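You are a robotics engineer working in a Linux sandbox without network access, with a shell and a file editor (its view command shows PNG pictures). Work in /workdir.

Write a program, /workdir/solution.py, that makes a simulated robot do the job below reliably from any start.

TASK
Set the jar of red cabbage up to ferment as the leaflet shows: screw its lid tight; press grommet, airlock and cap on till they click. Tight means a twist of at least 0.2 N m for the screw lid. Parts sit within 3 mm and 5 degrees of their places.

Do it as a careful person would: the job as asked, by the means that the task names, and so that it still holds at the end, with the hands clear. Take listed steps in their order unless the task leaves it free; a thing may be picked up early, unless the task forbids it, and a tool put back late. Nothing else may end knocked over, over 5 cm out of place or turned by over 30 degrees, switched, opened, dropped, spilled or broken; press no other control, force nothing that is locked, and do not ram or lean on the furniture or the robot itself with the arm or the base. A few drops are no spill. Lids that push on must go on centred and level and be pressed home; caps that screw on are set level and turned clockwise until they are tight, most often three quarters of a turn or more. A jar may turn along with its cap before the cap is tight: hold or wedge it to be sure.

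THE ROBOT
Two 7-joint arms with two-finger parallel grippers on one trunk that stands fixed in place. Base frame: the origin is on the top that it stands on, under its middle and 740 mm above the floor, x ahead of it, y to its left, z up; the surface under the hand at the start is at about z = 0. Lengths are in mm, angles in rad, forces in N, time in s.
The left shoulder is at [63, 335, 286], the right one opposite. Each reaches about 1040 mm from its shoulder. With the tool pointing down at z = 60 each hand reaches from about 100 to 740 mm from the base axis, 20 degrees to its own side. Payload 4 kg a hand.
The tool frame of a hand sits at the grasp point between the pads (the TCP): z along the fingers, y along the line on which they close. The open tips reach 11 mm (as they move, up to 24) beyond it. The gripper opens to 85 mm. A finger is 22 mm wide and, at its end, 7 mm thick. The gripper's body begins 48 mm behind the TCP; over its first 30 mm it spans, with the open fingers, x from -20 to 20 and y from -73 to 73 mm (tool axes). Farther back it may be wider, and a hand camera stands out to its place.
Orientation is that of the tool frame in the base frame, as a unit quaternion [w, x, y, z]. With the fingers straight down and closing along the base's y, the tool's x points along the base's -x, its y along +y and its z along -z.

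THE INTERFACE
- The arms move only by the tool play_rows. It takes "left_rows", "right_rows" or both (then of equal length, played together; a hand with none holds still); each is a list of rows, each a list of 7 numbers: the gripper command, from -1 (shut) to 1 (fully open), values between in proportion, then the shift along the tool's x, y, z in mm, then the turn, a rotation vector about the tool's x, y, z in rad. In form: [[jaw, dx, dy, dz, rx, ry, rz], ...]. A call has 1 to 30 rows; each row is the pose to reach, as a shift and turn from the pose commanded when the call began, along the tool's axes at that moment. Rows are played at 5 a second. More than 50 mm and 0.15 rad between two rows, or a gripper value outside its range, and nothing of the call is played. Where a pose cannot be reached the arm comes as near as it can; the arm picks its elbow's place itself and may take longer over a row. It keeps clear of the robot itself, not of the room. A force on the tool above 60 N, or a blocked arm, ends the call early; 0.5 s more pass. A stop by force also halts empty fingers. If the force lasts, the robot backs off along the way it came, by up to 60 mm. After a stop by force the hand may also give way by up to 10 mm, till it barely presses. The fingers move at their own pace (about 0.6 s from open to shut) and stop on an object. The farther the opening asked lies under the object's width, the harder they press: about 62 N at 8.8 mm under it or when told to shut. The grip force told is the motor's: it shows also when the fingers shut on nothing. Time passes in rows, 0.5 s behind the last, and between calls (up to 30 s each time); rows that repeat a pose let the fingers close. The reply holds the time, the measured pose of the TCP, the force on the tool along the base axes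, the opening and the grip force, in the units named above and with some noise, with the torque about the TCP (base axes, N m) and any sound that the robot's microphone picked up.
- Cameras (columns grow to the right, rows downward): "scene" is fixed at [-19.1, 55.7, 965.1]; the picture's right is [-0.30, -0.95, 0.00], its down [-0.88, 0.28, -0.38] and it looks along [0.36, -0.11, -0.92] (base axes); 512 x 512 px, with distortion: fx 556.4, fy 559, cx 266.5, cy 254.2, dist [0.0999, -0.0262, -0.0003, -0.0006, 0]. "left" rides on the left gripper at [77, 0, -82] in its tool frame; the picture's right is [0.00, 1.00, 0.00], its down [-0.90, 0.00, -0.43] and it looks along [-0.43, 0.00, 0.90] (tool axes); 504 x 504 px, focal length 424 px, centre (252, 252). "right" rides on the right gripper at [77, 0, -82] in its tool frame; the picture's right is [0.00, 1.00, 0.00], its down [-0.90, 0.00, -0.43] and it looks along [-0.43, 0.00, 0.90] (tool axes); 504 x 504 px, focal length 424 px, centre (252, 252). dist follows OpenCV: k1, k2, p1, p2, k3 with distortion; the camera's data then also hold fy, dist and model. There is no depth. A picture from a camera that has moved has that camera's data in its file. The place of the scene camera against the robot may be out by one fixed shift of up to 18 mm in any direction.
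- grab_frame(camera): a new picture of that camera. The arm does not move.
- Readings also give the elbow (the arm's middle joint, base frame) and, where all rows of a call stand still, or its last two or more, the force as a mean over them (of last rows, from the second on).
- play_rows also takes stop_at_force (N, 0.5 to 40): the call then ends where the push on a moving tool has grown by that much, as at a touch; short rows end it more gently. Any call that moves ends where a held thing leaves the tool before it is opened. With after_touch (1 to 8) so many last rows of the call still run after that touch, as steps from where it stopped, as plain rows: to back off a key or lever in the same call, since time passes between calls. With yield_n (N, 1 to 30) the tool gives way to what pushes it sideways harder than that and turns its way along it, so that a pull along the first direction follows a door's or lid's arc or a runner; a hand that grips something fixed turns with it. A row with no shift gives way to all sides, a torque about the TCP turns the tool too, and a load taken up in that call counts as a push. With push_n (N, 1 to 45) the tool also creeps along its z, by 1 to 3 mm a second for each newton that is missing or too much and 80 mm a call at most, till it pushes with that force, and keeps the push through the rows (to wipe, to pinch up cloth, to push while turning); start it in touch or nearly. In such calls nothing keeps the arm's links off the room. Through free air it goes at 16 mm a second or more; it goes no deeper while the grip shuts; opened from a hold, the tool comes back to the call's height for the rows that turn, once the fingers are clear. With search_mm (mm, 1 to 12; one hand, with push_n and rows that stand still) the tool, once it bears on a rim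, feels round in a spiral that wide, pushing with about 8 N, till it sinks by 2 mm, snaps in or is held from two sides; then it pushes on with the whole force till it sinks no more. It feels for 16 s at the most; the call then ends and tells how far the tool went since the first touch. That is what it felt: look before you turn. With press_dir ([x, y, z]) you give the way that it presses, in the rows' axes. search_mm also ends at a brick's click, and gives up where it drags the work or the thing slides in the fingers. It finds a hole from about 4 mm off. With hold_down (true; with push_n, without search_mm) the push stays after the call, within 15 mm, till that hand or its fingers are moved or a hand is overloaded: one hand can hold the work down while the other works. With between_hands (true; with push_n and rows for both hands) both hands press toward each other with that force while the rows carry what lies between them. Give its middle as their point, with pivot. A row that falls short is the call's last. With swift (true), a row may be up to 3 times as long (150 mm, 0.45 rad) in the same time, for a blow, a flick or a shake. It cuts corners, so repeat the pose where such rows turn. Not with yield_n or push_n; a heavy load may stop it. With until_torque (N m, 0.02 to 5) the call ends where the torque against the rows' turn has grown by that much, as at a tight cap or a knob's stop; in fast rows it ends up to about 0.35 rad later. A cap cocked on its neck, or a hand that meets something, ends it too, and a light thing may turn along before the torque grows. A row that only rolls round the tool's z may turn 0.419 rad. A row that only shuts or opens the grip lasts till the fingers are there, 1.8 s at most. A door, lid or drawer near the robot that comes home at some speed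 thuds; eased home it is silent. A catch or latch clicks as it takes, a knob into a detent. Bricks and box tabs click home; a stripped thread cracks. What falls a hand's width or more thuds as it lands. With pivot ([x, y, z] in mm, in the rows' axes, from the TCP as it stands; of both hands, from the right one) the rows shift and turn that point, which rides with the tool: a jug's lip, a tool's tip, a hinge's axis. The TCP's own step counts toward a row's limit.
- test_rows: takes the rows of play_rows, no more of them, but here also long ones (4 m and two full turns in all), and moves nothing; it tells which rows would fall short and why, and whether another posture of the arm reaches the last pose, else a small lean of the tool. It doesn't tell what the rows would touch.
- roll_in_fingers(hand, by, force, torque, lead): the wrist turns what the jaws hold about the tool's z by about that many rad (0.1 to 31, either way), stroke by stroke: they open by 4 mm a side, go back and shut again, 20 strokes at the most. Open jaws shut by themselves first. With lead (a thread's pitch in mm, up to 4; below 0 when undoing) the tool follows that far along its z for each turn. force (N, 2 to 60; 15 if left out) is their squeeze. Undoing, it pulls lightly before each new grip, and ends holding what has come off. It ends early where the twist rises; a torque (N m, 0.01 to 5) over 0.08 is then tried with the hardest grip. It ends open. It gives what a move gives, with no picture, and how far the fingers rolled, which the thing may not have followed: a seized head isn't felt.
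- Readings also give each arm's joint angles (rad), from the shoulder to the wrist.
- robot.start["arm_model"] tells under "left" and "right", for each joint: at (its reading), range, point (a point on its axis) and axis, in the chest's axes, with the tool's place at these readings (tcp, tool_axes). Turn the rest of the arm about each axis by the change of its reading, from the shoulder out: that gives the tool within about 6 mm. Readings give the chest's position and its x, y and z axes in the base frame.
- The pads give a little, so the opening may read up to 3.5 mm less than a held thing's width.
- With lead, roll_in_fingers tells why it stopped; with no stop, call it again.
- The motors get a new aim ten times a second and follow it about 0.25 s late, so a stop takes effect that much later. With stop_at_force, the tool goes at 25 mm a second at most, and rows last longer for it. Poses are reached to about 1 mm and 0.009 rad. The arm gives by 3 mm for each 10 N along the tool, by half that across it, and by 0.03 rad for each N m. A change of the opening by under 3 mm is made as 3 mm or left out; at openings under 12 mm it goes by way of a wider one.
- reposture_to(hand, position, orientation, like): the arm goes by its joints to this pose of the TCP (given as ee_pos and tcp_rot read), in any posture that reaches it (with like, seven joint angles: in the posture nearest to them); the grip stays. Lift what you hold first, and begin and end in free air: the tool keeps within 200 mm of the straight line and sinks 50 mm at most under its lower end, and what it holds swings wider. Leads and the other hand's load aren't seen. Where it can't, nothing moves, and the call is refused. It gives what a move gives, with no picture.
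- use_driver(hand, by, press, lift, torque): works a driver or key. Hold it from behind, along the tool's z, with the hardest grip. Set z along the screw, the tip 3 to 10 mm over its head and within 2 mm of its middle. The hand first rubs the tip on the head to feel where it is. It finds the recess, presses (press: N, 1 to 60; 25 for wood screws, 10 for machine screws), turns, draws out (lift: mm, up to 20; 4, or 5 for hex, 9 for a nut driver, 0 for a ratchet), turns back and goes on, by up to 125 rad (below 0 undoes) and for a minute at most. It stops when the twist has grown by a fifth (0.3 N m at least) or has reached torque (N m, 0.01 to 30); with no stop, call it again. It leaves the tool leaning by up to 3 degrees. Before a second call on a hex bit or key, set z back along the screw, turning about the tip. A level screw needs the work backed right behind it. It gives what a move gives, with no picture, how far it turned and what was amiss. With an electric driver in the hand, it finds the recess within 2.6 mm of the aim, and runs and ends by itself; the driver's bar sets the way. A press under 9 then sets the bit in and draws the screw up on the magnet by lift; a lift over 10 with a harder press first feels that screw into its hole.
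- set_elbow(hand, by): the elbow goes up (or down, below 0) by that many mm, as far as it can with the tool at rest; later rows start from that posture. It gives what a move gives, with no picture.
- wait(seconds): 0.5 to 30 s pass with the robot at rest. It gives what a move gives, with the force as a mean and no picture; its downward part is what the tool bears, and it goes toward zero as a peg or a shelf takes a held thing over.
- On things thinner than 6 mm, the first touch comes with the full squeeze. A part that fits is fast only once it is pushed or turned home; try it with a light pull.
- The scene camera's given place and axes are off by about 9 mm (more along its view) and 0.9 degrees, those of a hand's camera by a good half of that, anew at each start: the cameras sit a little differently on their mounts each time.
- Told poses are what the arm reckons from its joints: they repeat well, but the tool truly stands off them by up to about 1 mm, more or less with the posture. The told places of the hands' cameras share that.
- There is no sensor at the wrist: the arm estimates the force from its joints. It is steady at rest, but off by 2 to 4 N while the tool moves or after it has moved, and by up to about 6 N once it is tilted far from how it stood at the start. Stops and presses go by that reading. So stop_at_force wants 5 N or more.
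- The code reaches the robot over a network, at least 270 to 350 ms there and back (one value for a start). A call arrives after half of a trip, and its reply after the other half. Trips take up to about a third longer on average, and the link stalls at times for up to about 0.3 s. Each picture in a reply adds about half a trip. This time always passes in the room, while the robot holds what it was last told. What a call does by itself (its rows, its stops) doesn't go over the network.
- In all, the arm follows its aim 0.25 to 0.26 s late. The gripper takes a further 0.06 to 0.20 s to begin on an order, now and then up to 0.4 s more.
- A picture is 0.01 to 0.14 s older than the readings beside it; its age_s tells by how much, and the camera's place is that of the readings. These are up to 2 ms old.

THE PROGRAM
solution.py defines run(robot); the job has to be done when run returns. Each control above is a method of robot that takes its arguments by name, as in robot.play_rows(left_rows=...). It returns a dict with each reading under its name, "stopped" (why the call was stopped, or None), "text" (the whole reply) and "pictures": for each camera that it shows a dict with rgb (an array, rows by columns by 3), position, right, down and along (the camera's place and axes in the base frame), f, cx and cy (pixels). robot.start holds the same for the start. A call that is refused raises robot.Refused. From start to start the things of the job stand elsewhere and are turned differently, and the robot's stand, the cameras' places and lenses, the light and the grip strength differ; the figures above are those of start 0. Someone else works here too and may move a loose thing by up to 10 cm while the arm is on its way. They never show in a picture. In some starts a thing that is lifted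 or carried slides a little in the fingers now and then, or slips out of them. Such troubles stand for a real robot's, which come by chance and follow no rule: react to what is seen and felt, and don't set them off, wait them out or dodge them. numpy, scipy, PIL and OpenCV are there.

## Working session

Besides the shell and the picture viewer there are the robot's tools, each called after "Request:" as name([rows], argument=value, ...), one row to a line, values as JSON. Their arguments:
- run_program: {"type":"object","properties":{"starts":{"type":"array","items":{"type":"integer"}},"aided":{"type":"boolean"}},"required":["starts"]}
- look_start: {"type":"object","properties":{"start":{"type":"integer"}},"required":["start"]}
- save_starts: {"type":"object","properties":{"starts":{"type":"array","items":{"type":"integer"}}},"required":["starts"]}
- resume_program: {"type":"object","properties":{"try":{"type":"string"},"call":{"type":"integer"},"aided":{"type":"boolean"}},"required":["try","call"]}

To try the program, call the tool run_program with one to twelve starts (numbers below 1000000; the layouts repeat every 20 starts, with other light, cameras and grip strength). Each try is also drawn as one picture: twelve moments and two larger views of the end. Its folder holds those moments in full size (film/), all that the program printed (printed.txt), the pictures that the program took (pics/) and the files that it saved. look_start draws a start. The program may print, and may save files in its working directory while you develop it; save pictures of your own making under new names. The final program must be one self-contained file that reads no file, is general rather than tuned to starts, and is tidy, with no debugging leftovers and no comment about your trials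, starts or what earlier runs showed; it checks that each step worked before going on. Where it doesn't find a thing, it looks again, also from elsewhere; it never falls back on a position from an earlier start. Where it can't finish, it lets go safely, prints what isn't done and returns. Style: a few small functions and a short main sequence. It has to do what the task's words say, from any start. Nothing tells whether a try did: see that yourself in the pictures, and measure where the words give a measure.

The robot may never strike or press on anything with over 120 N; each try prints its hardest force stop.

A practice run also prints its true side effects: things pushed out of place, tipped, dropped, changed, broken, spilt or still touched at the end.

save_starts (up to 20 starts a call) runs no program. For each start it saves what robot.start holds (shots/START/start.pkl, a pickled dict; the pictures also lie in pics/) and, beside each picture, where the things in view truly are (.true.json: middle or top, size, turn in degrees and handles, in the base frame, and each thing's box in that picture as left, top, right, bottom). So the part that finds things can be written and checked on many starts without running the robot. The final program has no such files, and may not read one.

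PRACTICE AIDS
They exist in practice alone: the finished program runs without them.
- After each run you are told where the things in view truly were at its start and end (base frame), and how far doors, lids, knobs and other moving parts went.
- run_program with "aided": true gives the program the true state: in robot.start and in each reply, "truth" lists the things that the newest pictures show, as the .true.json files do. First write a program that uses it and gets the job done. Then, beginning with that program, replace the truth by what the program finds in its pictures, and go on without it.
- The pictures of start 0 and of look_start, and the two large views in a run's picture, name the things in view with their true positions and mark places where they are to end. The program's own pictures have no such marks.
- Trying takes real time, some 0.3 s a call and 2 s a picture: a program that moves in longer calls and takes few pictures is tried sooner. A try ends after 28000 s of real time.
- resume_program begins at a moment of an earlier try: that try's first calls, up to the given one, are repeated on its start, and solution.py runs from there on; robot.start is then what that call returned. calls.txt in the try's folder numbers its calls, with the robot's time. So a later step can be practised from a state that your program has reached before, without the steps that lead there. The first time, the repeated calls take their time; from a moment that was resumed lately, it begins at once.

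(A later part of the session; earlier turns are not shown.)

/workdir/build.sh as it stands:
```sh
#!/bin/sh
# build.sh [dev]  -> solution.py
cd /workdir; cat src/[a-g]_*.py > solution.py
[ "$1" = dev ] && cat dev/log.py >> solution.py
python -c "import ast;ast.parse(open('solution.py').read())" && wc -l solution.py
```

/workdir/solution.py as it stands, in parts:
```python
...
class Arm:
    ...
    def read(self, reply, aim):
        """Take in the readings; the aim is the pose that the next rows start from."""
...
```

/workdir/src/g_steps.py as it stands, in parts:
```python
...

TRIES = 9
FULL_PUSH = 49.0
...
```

Request:
run_program(starts=[168,169,170,171,172,173,174,176,177,178], aided=true)

```text
start 168: the program ran to its end; ended at 2134 s after 678 calls; force stops 0; side effects: none; picture: runs/077_start168/film.png
truly, at the start (base frame, mm): jar of red cabbage middle [321.0, -73.0, 70.0], turned -92.0 degrees; press grid middle [373.0, -202.0, 16.0], turned -74.0 degrees; stoneware weight middle [384.0, -309.0, 13.0], turned 98.0 degrees; sealing ring middle [262.0, 86.0, 19.0], turned -89.0 degrees; float middle [308.0, 173.0, 17.0], turned -101.0 degrees; screw lid middle [218.0, -301.0, 22.0], turned -82.0 degrees; grommet middle [372.0, 61.0, 36.0], turned -89.0 degrees; airlock cup middle [171.0, 66.0, 18.0], turned 84.0 degrees; airlock cap middle [255.0, 205.0, 8.0], turned 87.0 degrees; leaflet middle [529.0, 30.0, 133.0], turned -90.0 degrees; drying rest middle [307.0, 87.0, 17.0], turned -89.0 degrees
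truly, at the end (base frame, mm): jar of red cabbage middle [322.0, -74.0, 70.0], turned -92.0 degrees; screw lid middle [322.0, -74.0, 142.0], turned 98.0 degrees; grommet middle [322.0, -74.0, 166.0], turned -90.0 degrees; airlock cup middle [322.0, -74.0, 190.0], turned 146.0 degrees; airlock cap middle [322.0, -74.0, 222.0], turned 108.0 degrees; knurled nut middle [255.0, -590.0, 205.0], turned -90.0 degrees; copper hopper middle [255.0, -590.0, 144.0], turned -90.0 degrees; coffee mill middle [255.0, -590.0, 103.0], turned -90.0 degrees; grounds drawer middle [237.0, -590.0, 44.0], turned -90.0 degrees; scrap tray middle [240.0, -755.0, 14.0], turned -90.0 degrees; new burr middle [220.0, -460.0, 41.0], turned -90.0 degrees
press grid: it slipped out of the fingers
weight: it slipped out of the fingers
grommet: it slipped out of the fingers
airlock cup: it slipped out of the fingers
float: it slipped out of the fingers
float: it lies another way
float: it lies another way
float: no room to take the float
float: the fingers met something on the way down
float: the fingers met something on the way down
float: it lies another way
airlock cap: it slipped out of the fingers

start 169: the program ran to its end; ended at 1647 s after 554 calls; force stops 0; side effects: none; picture: runs/077_start169/film.png
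truly, at the start (base frame, mm): jar of red cabbage middle [306.0, 48.0, 70.0], turned -110.0 degrees; press grid middle [387.0, -221.0, 16.0], turned -110.0 degrees; stoneware weight middle [458.0, -105.0, 13.0], turned -165.0 degrees; sealing ring middle [179.0, 219.0, 19.0], turned -80.0 degrees; float middle [165.0, 34.0, 17.0], turned 164.0 degrees; screw lid middle [141.0, -84.0, 22.0], turned -75.0 degrees; grommet middle [292.0, 211.0, 36.0], turned -80.0 degrees; airlock cup middle [195.0, 357.0, 18.0], turned -113.0 degrees; airlock cap middle [320.0, 374.0, 8.0], turned 43.0 degrees; leaflet middle [529.0, 180.0, 133.0], turned -90.0 degrees; drying rest middle [223.0, 226.0, 17.0], turned -80.0 degrees; new burr middle [220.0, -310.0, 41.0], turned -90.0 degrees; leaflet middle [721.0, 230.0, 133.0], turned 90.0 degrees
truly, at the end (base frame, mm): jar of red cabbage middle [305.0, 50.0, 70.0], turned -107.0 degrees; press grid middle [305.0, 51.0, 121.0], turned -106.0 degrees; float middle [305.0, 51.0, 204.0], turned 160.0 degrees; screw lid middle [305.0, 50.0, 142.0], turned 99.0 degrees; grommet middle [305.0, 50.0, 166.0], turned -77.0 degrees; airlock cup middle [305.0, 50.0, 190.0], turned -101.0 degrees; airlock cap middle [305.0, 50.0, 222.0], turned 43.0 degrees; knurled nut middle [255.0, -440.0, 205.0], turned -90.0 degrees; copper hopper middle [255.0, -440.0, 144.0], turned -90.0 degrees; scrap tray middle [240.0, -605.0, 14.0], turned -90.0 degrees; coffee mill middle [255.0, -440.0, 103.0], turned -90.0 degrees; grounds drawer middle [237.0, -440.0, 44.0], turned -90.0 degrees
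weight: it slipped out of the fingers
screw lid: it slipped out of the fingers
airlock cup: it slipped out of the fingers
float: it slipped out of the fingers
airlock cap: it slipped out of the fingers

start 170: the program ran to its end; ended at 1512 s after 515 calls; force stops 0; side effects: none; picture: runs/077_start170/film.png
truly, at the start (base frame, mm): jar of red cabbage middle [277.0, -50.0, 70.0], turned -114.0 degrees; press grid middle [379.0, -315.0, 16.0], turned -102.0 degrees; stoneware weight middle [441.0, -176.0, 13.0], turned 177.0 degrees; sealing ring middle [253.0, 97.0, 19.0], turned -92.0 degrees; float middle [54.0, 133.0, 17.0], turned -127.0 degrees; screw lid middle [255.0, -264.0, 22.0], turned -129.0 degrees; grommet middle [362.0, 66.0, 36.0], turned -92.0 degrees; airlock cup middle [102.0, 121.0, 18.0], turned 23.0 degrees; airlock cap middle [295.0, 275.0, 8.0], turned 13.0 degrees; leaflet middle [529.0, 80.0, 133.0], turned -90.0 degrees; drying rest middle [298.0, 95.0, 17.0], turned -92.0 degrees; leaflet middle [721.0, 130.0, 133.0], turned 90.0 degrees
truly, at the end (base frame, mm): jar of red cabbage middle [278.0, -50.0, 70.0], turned -114.0 degrees; screw lid middle [278.0, -50.0, 142.0], turned 56.0 degrees; grommet middle [278.0, -50.0, 166.0], turned -90.0 degrees; airlock cup middle [278.0, -50.0, 190.0], turned -164.0 degrees; airlock cap middle [278.0, -50.0, 222.0], turned -90.0 degrees; knurled nut middle [255.0, -540.0, 205.0], turned -90.0 degrees; copper hopper middle [255.0, -540.0, 144.0], turned -90.0 degrees; coffee mill middle [255.0, -540.0, 103.0], turned -90.0 degrees; grounds drawer middle [237.0, -540.0, 44.0], turned -90.0 degrees; scrap tray middle [240.0, -705.0, 14.0], turned -90.0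 degrees
press grid: it slipped out of the fingers
weight: it slipped out of the fingers
airlock cup: it slipped out of the fingers
airlock cap: it slipped out of the fingers

start 171: the program ran to its end; ended at 1200 s after 429 calls; force stops 0; side effects: none; picture: runs/077_start171/film.png
truly, at the start (base frame, mm): jar of red cabbage middle [326.0, -54.0, 70.0], turned -81.0 degrees; press grid middle [462.0, -209.0, 16.0], turned -41.0 degrees; stoneware weight middle [320.0, -312.0, 13.0], turned -94.0 degrees; sealing ring middle [229.0, 86.0, 19.0], turned -94.0 degrees; float middle [174.0, -2.0, 17.0], turned 116.0 degrees; screw lid middle [308.0, -203.0, 22.0], turned -34.0 degrees; grommet middle [337.0, 52.0, 36.0], turned -94.0 degrees; airlock cup middle [278.0, 252.0, 18.0], turned 2.0 degrees; airlock cap middle [154.0, 222.0, 8.0], turned 166.0 degrees; leaflet middle [520.0, 78.0, 133.0], turned -89.0 degrees; drying rest middle [274.0, 83.0, 17.0], turned -94.0 degrees; orange t-shirt middle [757.0, -269.0, 36.0], its own corners (two of the hem, then the upper outer ends) [[836.0, -264.0, 5.0], [764.0, -272.0, 5.0], [708.0, -171.0, 5.0], [812.0, -346.0, 5.0]], the middle of its top edge [673.0, -246.0, 9.0], 20% lying open; enamel basin middle [760.0, -260.0, 40.0], turned 90.0 degrees; leaflet middle [721.0, 130.0, 133.0], turned 90.0 degrees; new burr middle [220.0, -410.0, 41.0], turned -90.0 degrees
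truly, at the end (base frame, mm): jar of red cabbage middle [327.0, -52.0, 70.0], turned -82.0 degrees; float middle [327.0, -51.0, 204.0], turned 119.0 degrees; screw lid middle [327.0, -52.0, 142.0], turned 138.0 degrees; grommet middle [327.0, -52.0, 166.0], turned -91.0 degrees; airlock cup middle [327.0, -52.0, 190.0], turned -176.0 degrees; airlock cap middle [327.0, -52.0, 222.0], turned 164.0 degrees; copper hopper middle [255.0, -540.0, 144.0], turned -90.0 degrees; coffee mill middle [255.0, -540.0, 103.0], turned -90.0 degrees; grounds drawer middle [237.0, -540.0, 44.0], turned -90.0 degrees; scrap tray middle [240.0, -705.0, 14.0], turned -90.0 degrees
airlock cup: it slipped out of the fingers
airlock cap: it slipped out of the fingers

start 172: the program ran to its end; ended at 1350 s after 462 calls; force stops 0; side effects: none; picture: runs/077_start172/film.png
truly, at the start (base frame, mm): jar of red cabbage middle [332.0, -77.0, 70.0], turned -84.0 degrees; press grid middle [114.0, -13.0, 16.0], turned 24.0 degrees; stoneware weight middle [308.0, -264.0, 13.0], turned -128.0 degrees; sealing ring middle [260.0, 50.0, 19.0], turned -90.0 degrees; float middle [153.0, 191.0, 17.0], turned -82.0 degrees; screw lid middle [193.0, -205.0, 22.0], turned 80.0 degrees; grommet middle [370.0, 23.0, 36.0], turned -90.0 degrees; airlock cup middle [165.0, 123.0, 18.0], turned 10.0 degrees; airlock cap middle [272.0, 148.0, 8.0], turned -20.0 degrees; leaflet middle [521.0, 42.0, 133.0], turned -92.0 degrees; drying rest middle [305.0, 50.0, 17.0], turned -90.0 degrees; leaflet middle [721.0, 80.0, 133.0], turned 90.0 degrees
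truly, at the end (base frame, mm): jar of red cabbage middle [333.0, -78.0, 70.0], turned -84.0 degrees; float middle [334.0, -79.0, 204.0], turned -83.0 degrees; screw lid middle [333.0, -78.0, 142.0], turned -104.0 degrees; grommet middle [333.0, -78.0, 166.0], turned -91.0 degrees; airlock cup middle [333.0, -78.0, 190.0], turned 147.0 degrees; airlock cap middle [333.0, -78.0, 222.0], turned -42.0 degrees; copper hopper middle [255.0, -590.0, 144.0], turned -90.0 degrees; coffee mill middle [255.0, -590.0, 103.0], turned -90.0 degrees; grounds drawer middle [237.0, -590.0, 44.0], turned -90.0 degrees; scrap tray middle [240.0, -755.0, 14.0], turned -90.0 degrees; new burr middle [220.0, -460.0, 41.0], turned -90.0 degrees
screw lid: it slipped out of the fingers
airlock cup: it slipped out of the fingers
airlock cap: it slipped out of the fingers

start 173: the program ran to its end; ended at 1585 s after 554 calls; force stops 0; side effects: none; picture: runs/077_start173/film.png
truly, at the start (base frame, mm): jar of red cabbage middle [278.0, -98.0, 70.0], turned -90.0 degrees; press grid middle [291.0, -206.0, 16.0], turned -93.0 degrees; stoneware weight middle [127.0, -58.0, 13.0], turned 61.0 degrees; sealing ring middle [238.0, 49.0, 19.0], turned -88.0 degrees; float middle [216.0, 220.0, 17.0], turned -10.0 degrees; screw lid middle [329.0, -359.0, 22.0], turned -29.0 degrees; grommet middle [349.0, 26.0, 36.0], turned -88.0 degrees; airlock cup middle [369.0, 127.0, 18.0], turned 158.0 degrees; airlock cap middle [280.0, 273.0, 8.0], turned 170.0 degrees; leaflet middle [508.0, 38.0, 133.0], turned -88.0 degrees; drying rest middle [283.0, 51.0, 17.0], turned -88.0 degrees; leaflet middle [721.0, 80.0, 133.0], turned 90.0 degrees
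truly, at the end (base frame, mm): jar of red cabbage middle [277.0, -98.0, 70.0], turned -91.0 degrees; screw lid middle [277.0, -98.0, 142.0], turned 148.0 degrees; grommet middle [277.0, -98.0, 166.0], turned -90.0 degrees; airlock cup middle [277.0, -98.0, 190.0], turned 137.0 degrees; airlock cap middle [277.0, -98.0, 222.0], turned -158.0 degrees; copper hopper middle [255.0, -590.0, 144.0], turned -90.0 degrees; coffee mill middle [255.0, -590.0, 103.0], turned -90.0 degrees; grounds drawer middle [237.0, -590.0, 44.0], turned -90.0 degrees; scrap tray middle [240.0, -755.0, 14.0], turned -90.0 degrees; new burr middle [220.0, -460.0, 41.0], turned -90.0 degrees
press grid: it slipped out of the fingers
weight: it slipped out of the fingers
screw lid: it slipped out of the fingers
airlock cup: it slipped out of the fingers
airlock cap: it slipped out of the fingers

start 174: the program ran to its end; ended at 1215 s after 421 calls; force stops 0; side effects: none; picture: runs/077_start174/film.png
truly, at the start (base frame, mm): jar of red cabbage middle [340.0, -56.0, 70.0], turned -75.0 degrees; press grid middle [96.0, -217.0, 16.0], turned 29.0 degrees; stoneware weight middle [428.0, -205.0, 13.0], turned -98.0 degrees; sealing ring middle [222.0, 86.0, 19.0], turned -91.0 degrees; float middle [204.0, 287.0, 17.0], turned 165.0 degrees; screw lid middle [117.0, -102.0, 22.0], turned 103.0 degrees; grommet middle [331.0, 57.0, 36.0], turned -91.0 degrees; airlock cup middle [379.0, 196.0, 18.0], turned 45.0 degrees; airlock cap middle [112.0, 138.0, 8.0], turned 95.0 degrees; leaflet middle [529.0, 80.0, 133.0], turned -90.0 degrees; drying rest middle [267.0, 85.0, 17.0], turned -91.0 degrees; orange t-shirt middle [757.0, -269.0, 36.0], its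 own corners (two of the hem, then the upper outer ends) [[836.0, -264.0, 5.0], [764.0, -272.0, 5.0], [708.0, -171.0, 5.0], [812.0, -346.0, 5.0]], the middle of its top edge [673.0, -246.0, 9.0], 20% lying open; enamel basin middle [760.0, -260.0, 40.0], turned 90.0 degrees
truly, at the end (base frame, mm): jar of red cabbage middle [340.0, -56.0, 70.0], turned -76.0 degrees; float middle [340.0, -56.0, 204.0], turned 162.0 degrees; screw lid middle [340.0, -56.0, 142.0], turned -83.0 degrees; grommet middle [340.0, -56.0, 166.0], turned -90.0 degrees; airlock cup middle [340.0, -56.0, 190.0], turned 102.0 degrees; airlock cap middle [340.0, -56.0, 222.0], turned 94.0 degrees; knurled nut middle [255.0, -540.0, 205.0], turned -90.0 degrees; copper hopper middle [255.0, -540.0, 144.0], turned -90.0 degrees; coffee mill middle [255.0, -540.0, 103.0], turned -90.0 degrees; grounds drawer middle [237.0, -540.0, 44.0], turned -90.0 degrees; scrap tray middle [240.0, -705.0, 14.0], turned -90.0 degrees
screw lid: it slipped out of the fingers
airlock cup: it slipped out of the fingers

start 176: the program ran to its end; ended at 1232 s after 432 calls; force stops 0; side effects: none; picture: runs/077_start176/film.png
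truly, at the start (base frame, mm): jar of red cabbage middle [302.0, -60.0, 70.0], turned -74.0 degrees; press grid middle [155.0, -31.0, 16.0], turned -132.0 degrees; stoneware weight middle [330.0, -241.0, 13.0], turned -6.0 degrees; sealing ring middle [260.0, 100.0, 19.0], turned -90.0 degrees; float middle [164.0, 260.0, 17.0], turned 156.0 degrees; screw lid middle [232.0, -277.0, 22.0], turned -178.0 degrees; grommet middle [370.0, 73.0, 36.0], turned -90.0 degrees; airlock cup middle [349.0, 288.0, 18.0], turned 77.0 degrees; airlock cap middle [315.0, 193.0, 8.0], turned 69.0 degrees; leaflet middle [519.0, 57.0, 133.0], turned -88.0 degrees; drying rest middle [305.0, 100.0, 17.0], turned -90.0 degrees; leaflet middle [721.0, 130.0, 133.0], turned 90.0 degrees
truly, at the end (base frame, mm): jar of red cabbage middle [303.0, -60.0, 70.0], turned -73.0 degrees; float middle [304.0, -59.0, 204.0], turned 158.0 degrees; screw lid middle [303.0, -60.0, 142.0], turned -5.0 degrees; grommet middle [303.0, -60.0, 166.0], turned -90.0 degrees; airlock cup middle [303.0, -60.0, 190.0], turned -178.0 degrees; airlock cap middle [303.0, -60.0, 222.0], turned 66.0 degrees; knurled nut middle [255.0, -540.0, 205.0], turned -90.0 degrees; copper hopper middle [255.0, -540.0, 144.0], turned -90.0 degrees; coffee mill middle [255.0, -540.0, 103.0], turned -90.0 degrees; grounds drawer middle [237.0, -540.0, 44.0], turned -90.0 degrees; scrap tray middle [240.0, -705.0, 14.0], turned -90.0 degrees
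grommet: it slipped out of the fingers
airlock cup: it slipped out of the fingers

start 177: the program ran to its end; ended at 1502 s after 503 calls; force stops 0; side effects: none; picture: runs/077_start177/film.png
truly, at the start (base frame, mm): jar of red cabbage middle [309.0, -63.0, 70.0], turned -100.0 degrees; press grid middle [376.0, -354.0, 16.0], turned -65.0 degrees; stoneware weight middle [318.0, -266.0, 13.0], turned -82.0 degrees; sealing ring middle [242.0, 122.0, 19.0], turned -115.0 degrees; float middle [162.0, 248.0, 17.0], turned -125.0 degrees; screw lid middle [152.0, -191.0, 22.0], turned 99.0 degrees; grommet middle [330.0, 50.0, 36.0], turned -115.0 degrees; airlock cup middle [174.0, -38.0, 18.0], turned -147.0 degrees; airlock cap middle [321.0, 258.0, 8.0], turned -10.0 degrees; leaflet middle [525.0, 68.0, 133.0], turned -89.0 degrees; drying rest middle [283.0, 102.0, 17.0], turned -115.0 degrees; leaflet middle [721.0, 130.0, 133.0], turned 90.0 degrees; new burr middle [220.0, -410.0, 41.0], turned -90.0 degrees; orange t-shirt middle [757.0, -269.0, 36.0], its own corners (two of the hem, then the upper outer ends) [[836.0, -264.0, 5.0], [764.0, -272.0, 5.0], [708.0, -171.0, 5.0], [812.0, -346.0, 5.0]], the middle of its top edge [673.0, -246.0, 9.0], 20% lying open
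truly, at the end (base frame, mm): jar of red cabbage middle [310.0, -64.0, 70.0], turned -99.0 degrees; float middle [310.0, -64.0, 204.0], turned -123.0 degrees; screw lid middle [310.0, -64.0, 142.0], turned -86.0 degrees; grommet middle [310.0, -64.0, 166.0], turned -106.0 degrees; airlock cup middle [310.0, -64.0, 190.0], turned 60.0 degrees; airlock cap middle [310.0, -64.0, 222.0], turned -10.0 degrees; knurled nut middle [255.0, -540.0, 205.0], turned -90.0 degrees; copper hopper middle [255.0, -540.0, 144.0], turned -90.0 degrees; coffee mill middle [255.0, -540.0, 103.0], turned -90.0 degrees; grounds drawer middle [237.0, -540.0, 44.0], turned -90.0 degrees; scrap tray middle [240.0, -705.0, 14.0], turned -90.0 degrees
weight: it slipped out of the fingers
screw lid: it slipped out of the fingers
grommet: it slipped out of the fingers
airlock cup: it slipped out of the fingers

start 178: the program ran to its end; ended at 1461 s after 509 calls; force stops 0; side effects: none; picture: runs/077_start178/film.png
truly, at the start (base frame, mm): jar of red cabbage middle [285.0, -114.0, 70.0], turned -90.0 degrees; press grid middle [319.0, -265.0, 16.0], turned -62.0 degrees; stoneware weight middle [95.0, -184.0, 13.0], turned 174.0 degrees; sealing ring middle [174.0, 75.0, 19.0], turned -111.0 degrees; float middle [215.0, 189.0, 17.0], turned 47.0 degrees; screw lid middle [206.0, -262.0, 22.0], turned -153.0 degrees; grommet middle [267.0, 11.0, 36.0], turned -111.0 degrees; airlock cup middle [247.0, 183.0, 18.0], turned -73.0 degrees; airlock cap middle [329.0, 118.0, 8.0], turned -32.0 degrees; leaflet middle [479.0, 30.0, 133.0], turned -90.0 degrees; leaflet middle [671.0, 80.0, 133.0], turned 90.0 degrees; orange t-shirt middle [707.0, -319.0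, 36.0], its own corners (two of the hem, then the upper outer ends) [[786.0, -314.0, 5.0], [714.0, -322.0, 5.0], [658.0, -221.0, 5.0], [762.0, -396.0, 5.0]], the middle of its top edge [623.0, -296.0, 9.0], 20% lying open; drying rest middle [216.0, 59.0, 17.0], turned -111.0 degrees; enamel basin middle [710.0, -310.0, 40.0], turned 90.0 degrees
truly, at the end (base frame, mm): jar of red cabbage middle [285.0, -115.0, 70.0], turned -90.0 degrees; screw lid middle [285.0, -115.0, 142.0], turned 27.0 degrees; grommet middle [285.0, -115.0, 166.0], turned -103.0 degrees; airlock cup middle [285.0, -115.0, 190.0], turned 66.0 degrees; airlock cap middle [285.0, -115.0, 222.0], turned -33.0 degrees; knurled nut middle [205.0, -590.0, 205.0], turned -90.0 degrees; copper hopper middle [205.0, -590.0, 144.0], turned -90.0 degrees; coffee mill middle [205.0, -590.0, 103.0], turned -90.0 degrees; grounds drawer middle [187.0, -590.0, 44.0], turned -90.0 degrees; scrap tray middle [190.0, -755.0, 14.0], turned -90.0 degrees; new burr middle [170.0, -460.0, 41.0], turned -90.0 degrees
weight: it slipped out of the fingers
airlock cup: it slipped out of the fingers
airlock cup: it slipped out of the fingers
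float: it slipped out of the fingers
```

```bash
cd /workdir; for f in runs/077_start*/log.txt; do echo "== $(echo $f | cut -c15-17)"; grep -a 'TEST DROP\|TRUE\|>> hand_over\|!! ' $f | grep -av 'slipped' | awk '{$1="";$2="";print}' | tr -s ' ' | sed 's/!! TEST //; s/airlock //; s/screw //; s/press //' | awk '!s[$0]++' | cut -c1-70 | tr '\n' '|' ; echo; done
```

```text
== 168
 DROP grid from 21 up at [ 373. -202.3]| TRUE grid [373.0, -203.0, 16.0] tilt 0| DROP weight from 27 up at [ 384.1 -308.3]| TRUE weight [383.0, -308.0, 13.0] tilt 0| DROP grommet from 65 up at [371. 62.6]| TRUE grommet [372.0, 61.0, 36.0] tilt 0| DROP cup from 193 up at [171.4 83.2]| TRUE cup [170.0, 99.0, 18.0] tilt 90| DROP float from 36 up at [307.2 173.7]| TRUE float [275.0, 178.0, 11.0] tilt 89| !! take it lies another way| !! take no room to take the float| !! take the fingers met something on the way down| DROP cap from 181 up at [253.1 207.9]| TRUE cap [286.0, 218.0, 8.0] tilt 180| >> hand_over right cap|
== 169
 DROP weight from 56 up at [ 458. -104.2]| TRUE weight [458.0, -104.0, 13.0] tilt 0| TRUE lid [149.0, -101.0, 22.0] tilt 0| DROP cup from 32 up at [191.8 341.3]| TRUE lid [305.0, 50.0, 142.0] tilt 0| TRUE cup [158.0, 386.0, 18.0] tilt 90| >> hand_over left cup| DROP float from 36 up at [165.7 35.1]| TRUE float [167.0, 37.0, 17.0] tilt 0| DROP cap from 45 up at [316.4 372.6]| TRUE cap [317.0, 375.0, 8.0] tilt 0|
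== 170
 TRUE grid [388.0, -315.0, 16.0] tilt 0| DROP weight from 59 up at [ 440.8 -175.8]| TRUE weight [445.0, -179.0, 13.0] tilt 0| DROP cup from 16 up at [119.3 128.2]| TRUE cup [103.0, 121.0, 18.0] tilt 90| DROP cap from 197 up at [295.3 275.6]| TRUE cap [357.0, 267.0, 8.0] tilt 180| >> hand_over right cap|
== 171
 DROP cup from 58 up at [292.5 252.2]| TRUE cup [290.0, 257.0, 18.0] tilt 90| DROP cap from 52 up at [153.8 222.3]| TRUE cap [155.0, 223.0, 8.0] tilt 0|
== 172
 DROP lid from 152 up at [ 193.4 -205.5]| TRUE lid [191.0, -238.0, 22.0] tilt 0| DROP cup from 58 up at [181.9 126.2]| TRUE lid [333.0, -78.0, 142.0] tilt 0| TRUE cup [177.0, 129.0, 18.0] tilt 90| DROP cap from 109 up at [271.3 147.5]| TRUE cap [341.0, 148.0, 8.0] tilt 0|
== 173
 DROP grid from 120 up at [ 290.8 -205.4]| TRUE grid [291.0, -206.0, 16.0] tilt 0| DROP weight from 125 up at [126.4 -57.6]| TRUE weight [116.0, -44.0, 13.0] tilt 0| DROP sealing ring from 46 up at [201.9 49. ]| DROP lid from 52 up at [ 329.4 -355.1]| TRUE lid [331.0, -360.0, 22.0] tilt 0| DROP cup from 33 up at [342.5 137.1]| TRUE lid [277.0, -98.0, 142.0] tilt 0| TRUE cup [331.0, 145.0, 18.0] tilt 90| DROP cap from 200 up at [279.1 272. ]| TRUE cap [271.0, 248.0, 8.0] tilt 180| >> hand_over right cap|
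== 174
 DROP lid from 67 up at [ 116.6 -102.5]| TRUE lid [125.0, -111.0, 22.0] tilt 0| DROP cup from 49 up at [386.6 204.2]| TRUE lid [340.0, -56.0, 142.0] tilt 0| TRUE cup [382.0, 234.0, 18.0] tilt 90|
== 176
 DROP grommet from 63 up at [370.8 74.7]| TRUE grommet [370.0, 73.0, 36.0] tilt 0| DROP cup from 44 up at [351.7 300.4]| TRUE cup [356.0, 319.0, 18.0] tilt 90|
== 177
 DROP weight from 19 up at [ 317.5 -266.2]| TRUE weight [319.0, -266.0, 13.0] tilt 0| DROP lid from 51 up at [ 150.9 -191.2]| TRUE lid [137.0, -176.0, 22.0] tilt 0| DROP grommet from 24 up at [329.2 50.6]| TRUE lid [310.0, -64.0, 142.0] tilt 0| TRUE grommet [329.0, 50.0, 36.0] tilt 0| DROP cup from 21 up at [160.1 -46.9]| TRUE cup [166.0, -41.0, 18.0] tilt 90|
== 178
 DROP weight from 178 up at [ 94.2 -184.2]| TRUE weight [91.0, -167.0, 13.0] tilt 0| DROP cup from 174 up at [262. 187.6]| TRUE cup [76.0, 257.0, 18.0] tilt 90| >> hand_over left cup| TRUE cup [269.0, 345.0, 18.0] tilt 90| DROP float from 21 up at [193.1 246.7]| TRUE float [194.0, 247.0, 17.0] tilt 0|
```

```bash
cd /workdir && awk '/TEST DROP float/{p=1} p&&/>> centre_float/{exit} p' runs/077_start168/log.txt | grep -av ' repo \|search \(leaf\|dry\|screw\|airlock cap\)\|TRUE [^f]' | cut -c1-165 | tr -s ' ' | head -75; echo ======; awk '/>> hand_over/{p=1} p&&/>> survey/{exit} p' runs/077_start178/log.txt | cut -c1-165 | tr -s ' '; grep -a 'plan ' runs/077_start178/log.txt | sed -n '7,10p'; echo =====; grep -a -A8 'TEST DROP sealing' runs/077_start173/log.txt | cut -c1-165 | tr -s ' '
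```

```text
451 1402 !! TEST DROP float from 36 up at [307.2 173.7]
452 1404 . play r [307.6 173.7 138.8] F [ 0.1 0.3 -0.4] Tz 0.12 w 29.6 g0 q [0. 1.3] 
453 1406 . play r [307.6 173.7 138.8] F [ 0.1 0.4 -0.4] Tz 0.1 w 17.6 g0 q [0. 1.3] 
453 1406 >> set_on right float
453 1406 !! set_on it slipped out of the fingers
454 1408 . play r [307. 173.5 199.3] F [-1.3 -1.1 -1.3] Tz 0.01 w 17.6 g0 q [0. 1.2] 
454 1408 >> survey 
455 1411 . play r [306.9 173.4 340.1] F [-1.4 1.4 -2.2] Tz -0.13 w 17.6 g0 q [0. 1.2] 
457 1420 . play l [ 60.4 640.3 380.5] F [ 1.7 0.1 -1. ] Tz -0.04 w 84.8 g0 q [0.1 0. ] 
471 1463 . play r [ 59.9 -639.9 380.1] F [ 0.1 0.6 -1.2] Tz 0.05 w 85.2 g0 q [0.2 0. ] 
483 1495 search float (array([276.5, 178. , 10.9]), 90) 12 43 44 11 13 40 41 12 21 14
483 1495 TRUE float [275.0, 178.0, 11.0] tilt 89
483 1495 >> take float
483 1495 plan right lean 1.57 open 36 handicap 2.0 tool z [-2.1 1.5 -9.7]
485 1530 . play r [292.7 191.4 117.6] F [0.2 1.4 0.2] Tz 0.16 w 36.4 g0 q [-0.1 0.1] stop 
486 1530 attitude float 180.0 err [3.6 5.4 6. ] true [275.0, 178.0, 11.0] tilt 89
486 1530 !! take it lies another way
487 1534 . play r [292.2 191.3 178.1] F [-0.6 -0.3 -1.9] Tz -0.01 w 36.4 g0 q [-0. 0.] 
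487 1534 >> take float
487 1534 plan right lean 3.14 open 36 handicap 8.0 tool z [ -0. 0. -10.]
488 1537 . play r [292.1 191.2 339.9] F [-0.7 0.6 -2.5] Tz -0.01 w 36.4 g0 q [-0. -0.1] 
490 1553 . play r [278.4 183.4 133.9] F [-1.5 2.6 -1. ] Tz 0.18 w 36.4 g0 q [ 0. -2.] stop 
491 1553 attitude float 90.0 err [-0. 0.8 -0.1] true [275.0, 178.0, 11.0] tilt 89
491 1553 !! take it lies another way
492 1557 . play r [278.5 183.1 193.6] F [-1.2 1. -1.8] Tz 0.1 w 36.4 g0 q [ 0. -2.] 
492 1557 >> take float
492 1557 !! take no room to take the float
493 1562 . play r [278.8 183.5 253.8] F [ 1. 0.8 -1. ] Tz -0.08 w 36.4 g0 q [ 0. -2.] 
493 1562 >> survey 
494 1564 . play r [278.6 183. 340.2] F [-0.6 0.3 0. ] Tz -0.11 w 36.4 g0 q [ 0. -2.] 
496 1574 . play l [ 60.1 640.2 380.2] F [ 3.1 -0.5 -0.8] Tz -0.14 w 84.8 g0 q [ 0.5 -0. ] 
510 1617 . play r [ 59.9 -640.2 379.7] F [ 0.4 0.9 -0.5] Tz 0.09 w 85.2 g0 q [0.3 0. ] 
522 1648 search float (array([276.3, 178.2, 10.9]), 90) 12 44 44 14 13 39 41 16 22 15
522 1648 TRUE float [275.0, 178.0, 11.0] tilt 89
522 1648 >> take float
522 1648 plan right lean 1.57 open 36 handicap 2.0 tool z [-2.1 1.5 -9.7]
524 1682 . play r [291.3 191.4 117.7] F [ 0.9 1. -2. ] Tz 0.28 w 35.6 g0 q [-0. 0.1] stop 
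525 1682 attitude float 90.0 err [-0.1 1.5 -0.1] true [275.0, 178.0, 11.0] tilt 89
525 1682 fit pic137 float 0.49 moved [ 0.6 -0.3 0. ] tilt 90.0 err [-0.1 1.6 -0.1] true [275.0, 178.0, 11.0] tilt 89
526 1687 . play r [291. 192.6 58.2] F [-1.1 1.1 -1.6] Tz 0.17 w 35.6 g0 q [-0.1 0.1] stop 
527 1687 fit pic138 float 0.51 moved [-0.2 0.1 0. ] tilt 90.0 err [-0.4 1.7 -0.1] true [275.0, 178.0, 11.0] tilt 89
528 1689 . play r [290.3 192.8 55.4] F [1. 0.8 0.1] Tz 0.19 w 35.6 g0 q [-0.1 0.1] 
529 1692 . play r [290.9 193.3 32.4] F [ 0.2 -0.7 0.9] Tz 0.16 w 35.6 g0 q [-0.1 0.1] stop the force on the tool changed by as 
530 1694 . play r [291. 193.5 32.4] F [ 2.2 -1.1 -0.6] Tz 0.15 w 35.6 g0 q [-0.1 0.1] stop the force on the tool changed by as 
530 1694 !! take the fingers met something on the way down
531 1696 . play r [290.2 192.5 92.6] F [-0.7 0.1 -1.8] Tz -0.02 w 35.6 g0 q [-0.1 0.1] 
531 1696 >> take float
531 1696 plan right lean 1.57 open 36 handicap 2.0 tool z [-2.1 1.6 -9.7]
532 1701 . play r [290.2 192.9 340.3] F [ 1.2 -0.2 -1.5] Tz -0.1 w 35.6 g0 q [-0.1 -0.1] 
534 1712 . play r [290.3 192.3 118. ] F [1.3 0. 0.5] Tz 0.28 w 35.6 g0 q [-0.1 0.1] stop 
535 1712 attitude float 90.0 err [-0.5 1.6 -0.1] true [275.0, 178.0, 11.0] tilt 89
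535 1712 fit pic139 float 0.49 moved [-0. 0. 0.] tilt 90.0 err [-0.5 1.6 -0.1] true [275.0, 178.0, 11.0] tilt 89
536 1716 . play r [290.4 192.1 58. ] F [ 0.9 -0.9 -1.9] Tz 0.18 w 35.6 g0 q [-0.1 0.1] stop 
537 1716 fit pic140 float 0.53 moved [0.1 0. 0. ] tilt 90.0 err [-0.7 1.9 -0.1] true [275.0, 178.0, 11.0] tilt 89
538 1718 . play r [289.5 193.1 55.8] F [ 0.5 1.4 -1.3] Tz 0.25 w 35.6 g0 q [-0.1 0.1] 
539 1722 . play r [290.4 193.6 32.4] F [ 1.7 -1.5 -0.1] Tz 0.14 w 35.6 g1 q [-0.1 0.1] stop the force on the tool changed by as 
540 1723 . play r [290.6 193.7 32.4] F [ 2. -1.6 -0.7] Tz 0.16 w 35.6 g0 q [-0.1 0.1] stop the force on the tool changed by as 
540 1723 !! take the fingers met something on the way down
541 1726 . play r [290.1 192.7 92.3] F [ 0. 0.6 -3.9] Tz 0.11 w 35.6 g0 q [-0.1 0.1] 
541 1726 >> take float
541 1726 plan right lean 1.57 open 36 handicap 2.0 tool z [-2.1 1.6 -9.7]
542 1730 . play r [290. 194.3 339.6] F [ 0.4 0.5 -3. ] Tz 0.03 w 35.6 g0 q [-0.1 -0.1] 
544 1741 . play r [290. 193.1 117.4] F [ 0.8 -0.4 -2.1] Tz 0.21 w 35.6 g0 q [-0.1 0. ] stop 
545 1741 attitude float 90.0 err [ 0.8 0.8 -0.1] true [275.0, 178.0, 11.0] tilt 89
545 1741 !! take it lies another way
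546 1746 . play r [290.5 192.8 178.2] F [ 0. -0.4 -1.4] Tz -0.09 w 35.6 g0 q [-0. 0.] 
546 1746 >> take float
546 1746 plan left lean 1.25 open 29 handicap 3.0 tool z [ 1.9 2.5 -9.5]
547 1750 . play r [290.5 192.8 339.9] F [-0.7 0.6 -1.7] Tz 0.05 w 35.6 g0 q [-0. -0.1] 
550 1774 . play l [259.9 158.9 117.6] F [-1.4 1.2 0.9] Tz 0.01 w 28.4 g0 q [-0. 0.8] stop 
551 1774 attitude float 90.0 err [ 0.1 -0.1 -0.1] true [275.0, 178.0, 11.0] tilt 89
551 1774 fit pic142 float 0.57 moved [-0. 0. 0.] tilt 90.0 err [ 0.1 -0.1 -0.1] true [275.0, 178.0, 11.0] tilt 89
552 1779 . play l [259.9 158.5 57.3] F [ 0.1 -0.6 -1.7] Tz 0.08 w 28.4 g0 q [0.1 0.6] stop 
553 1779 fit pic143 float 0.58 moved [0.2 0.6 0. ] tilt 90.0 err [ 0.4 0.6 -0.1] true [275.0, 178.0, 11.0] tilt 89
554 1781 . play l [260.2 159. 55.7] F [ 0.8 -0.2 -1.3] Tz 0.11 w 28.4 g0 q [0.1 0.6] 
======
328 960 >> hand_over left airlock cup
329 960 fit pic77 airlock cup 0.16/5/16 moved [ 1.3 4.9 -0.7] tilt 85.2 err [-2.7 6.4 6.4] true [77.0, 256.0, 98.0] tilt 112
330 965 . play l [ 61.2 227.9 320.5] F [-1.9 -0.6 -1.8] Tz -0.35 w 5.6 g0 q [-0.1 -1.8] thud the held thing left the tool; the co
331 966 . play l [ 64.2 229.6 339.8] F [-2.4 -1. -1.4] Tz -0.27 w 5.6 g0 q [-0. -1.8] 
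332 975 . repo l [390.1 0.3 419.9] F [-1.3 -1.5 -0.5] Tz 0.04 w 5.6 g0 q [0. 0.8] 
332 975 !! hand_over it slipped out of the fingers
273   768 plan left lean 1.25 open 50 handicap 0.25 tool z [-3.  -0.9 -9.5]
317   903 plan left lean 1.57 open 23 handicap 8.2 tool z [-4.8  5.2 -7.1]
359  1046 plan right lean 1.57 open 50 handicap 0.75 tool z [  0.   0. -10.]
398  1160 plan right lean 0.00 open 36 handicap 0.0 tool z [ -0.  -0. -10.]
=====
174 559 !! TEST DROP sealing ring from 46 up at [201.9 49. ]
175 561 . play r [202.3 48.5 124.8] F [-0.6 3. -0.9] Tz 0.0 w 14.0 g0 q [-0. 0.4] 
176 563 . play r [202.3 48.5 124.6] F [-0.5 3.1 -0.7] Tz 0.0 w 5.6 g40 q [-0. 0.4] 
176 563 >> set_on right sealing ring
177 563 fit pic56 sealing ring 0.73/73/76 moved [-0.4 -0.1 1.2] tilt 0.7 err [-0.8 0.4 1. ] true [238.0, 48.0, 109.0] tilt 0
178 566 . play r [201.8 49. 234.8] F [ 0.3 3.4 -1.8] Tz -0.13 w 5.6 g40 q [0. 0.4] 
179 569 . play r [ 241. -153.4 234.7] F [-1.2 3.4 -1.5] Tz 0.14 w 5.6 g40 q [0.1 0.8] 
180 569 fit pic57 sealing ring 0.84/84/86 moved [ 0.1 0. -0.2] tilt 0.5 err [-0.6 0.2 1. ] true [277.0, -154.0, 219.0] tilt 0
180 569 fit pic57 jar 0.47 moved [ 1.2 -0.5 0. ] tilt 0.0 err [ 0.2 -0.9 0. ] true [278.0, -98.0, 70.0] tilt 0
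```

```bash
cd /workdir && sed -i 's/^TRIES = 9$/TRIES = 12/' src/g_steps.py && ./build.sh && python - <<'E'
import ast,re,collections
s=open('solution.py').read(); t=ast.parse(s)
names=[n.name for n in ast.walk(t) if isinstance(n,(ast.FunctionDef,ast.ClassDef))]
names+=[x.id for n in t.body if isinstance(n,ast.Assign) for tg in n.targets for x in ast.walk(tg) if isinstance(x,ast.Name)]
print('unused:',[n for n in names if len(re.findall(r'\b'+n+r'\b',s))<2])
print('longest functions:',sorted(((n.end_lineno-n.lineno+1,n.name) for n in ast.walk(t) if isinstance(n,ast.FunctionDef)),reverse=True)[:5])
E
awk 'length>120' solution.py | wc -l; grep -n 'print\|open(\|pickle\|truth\|DEV\|_drops' solution.py; cp solution.py tmp/final_078.py; md5sum solution.py
```

```text
1358 solution.py
unused: ['run']
longest functions: [(33, 'inspect'), (28, 'align'), (22, 'set_on'), (21, 'take'), (19, 'survey')]
0
1334:            print(f"{part.name}: {trouble}")
1349:            print(f"Withdrawing: {trouble}")
1356:            print("Not done:", ", ".join(left.name for left in PARTS[index:]))
7972f1259e89e949b3824ac9145f10d4  solution.py
```

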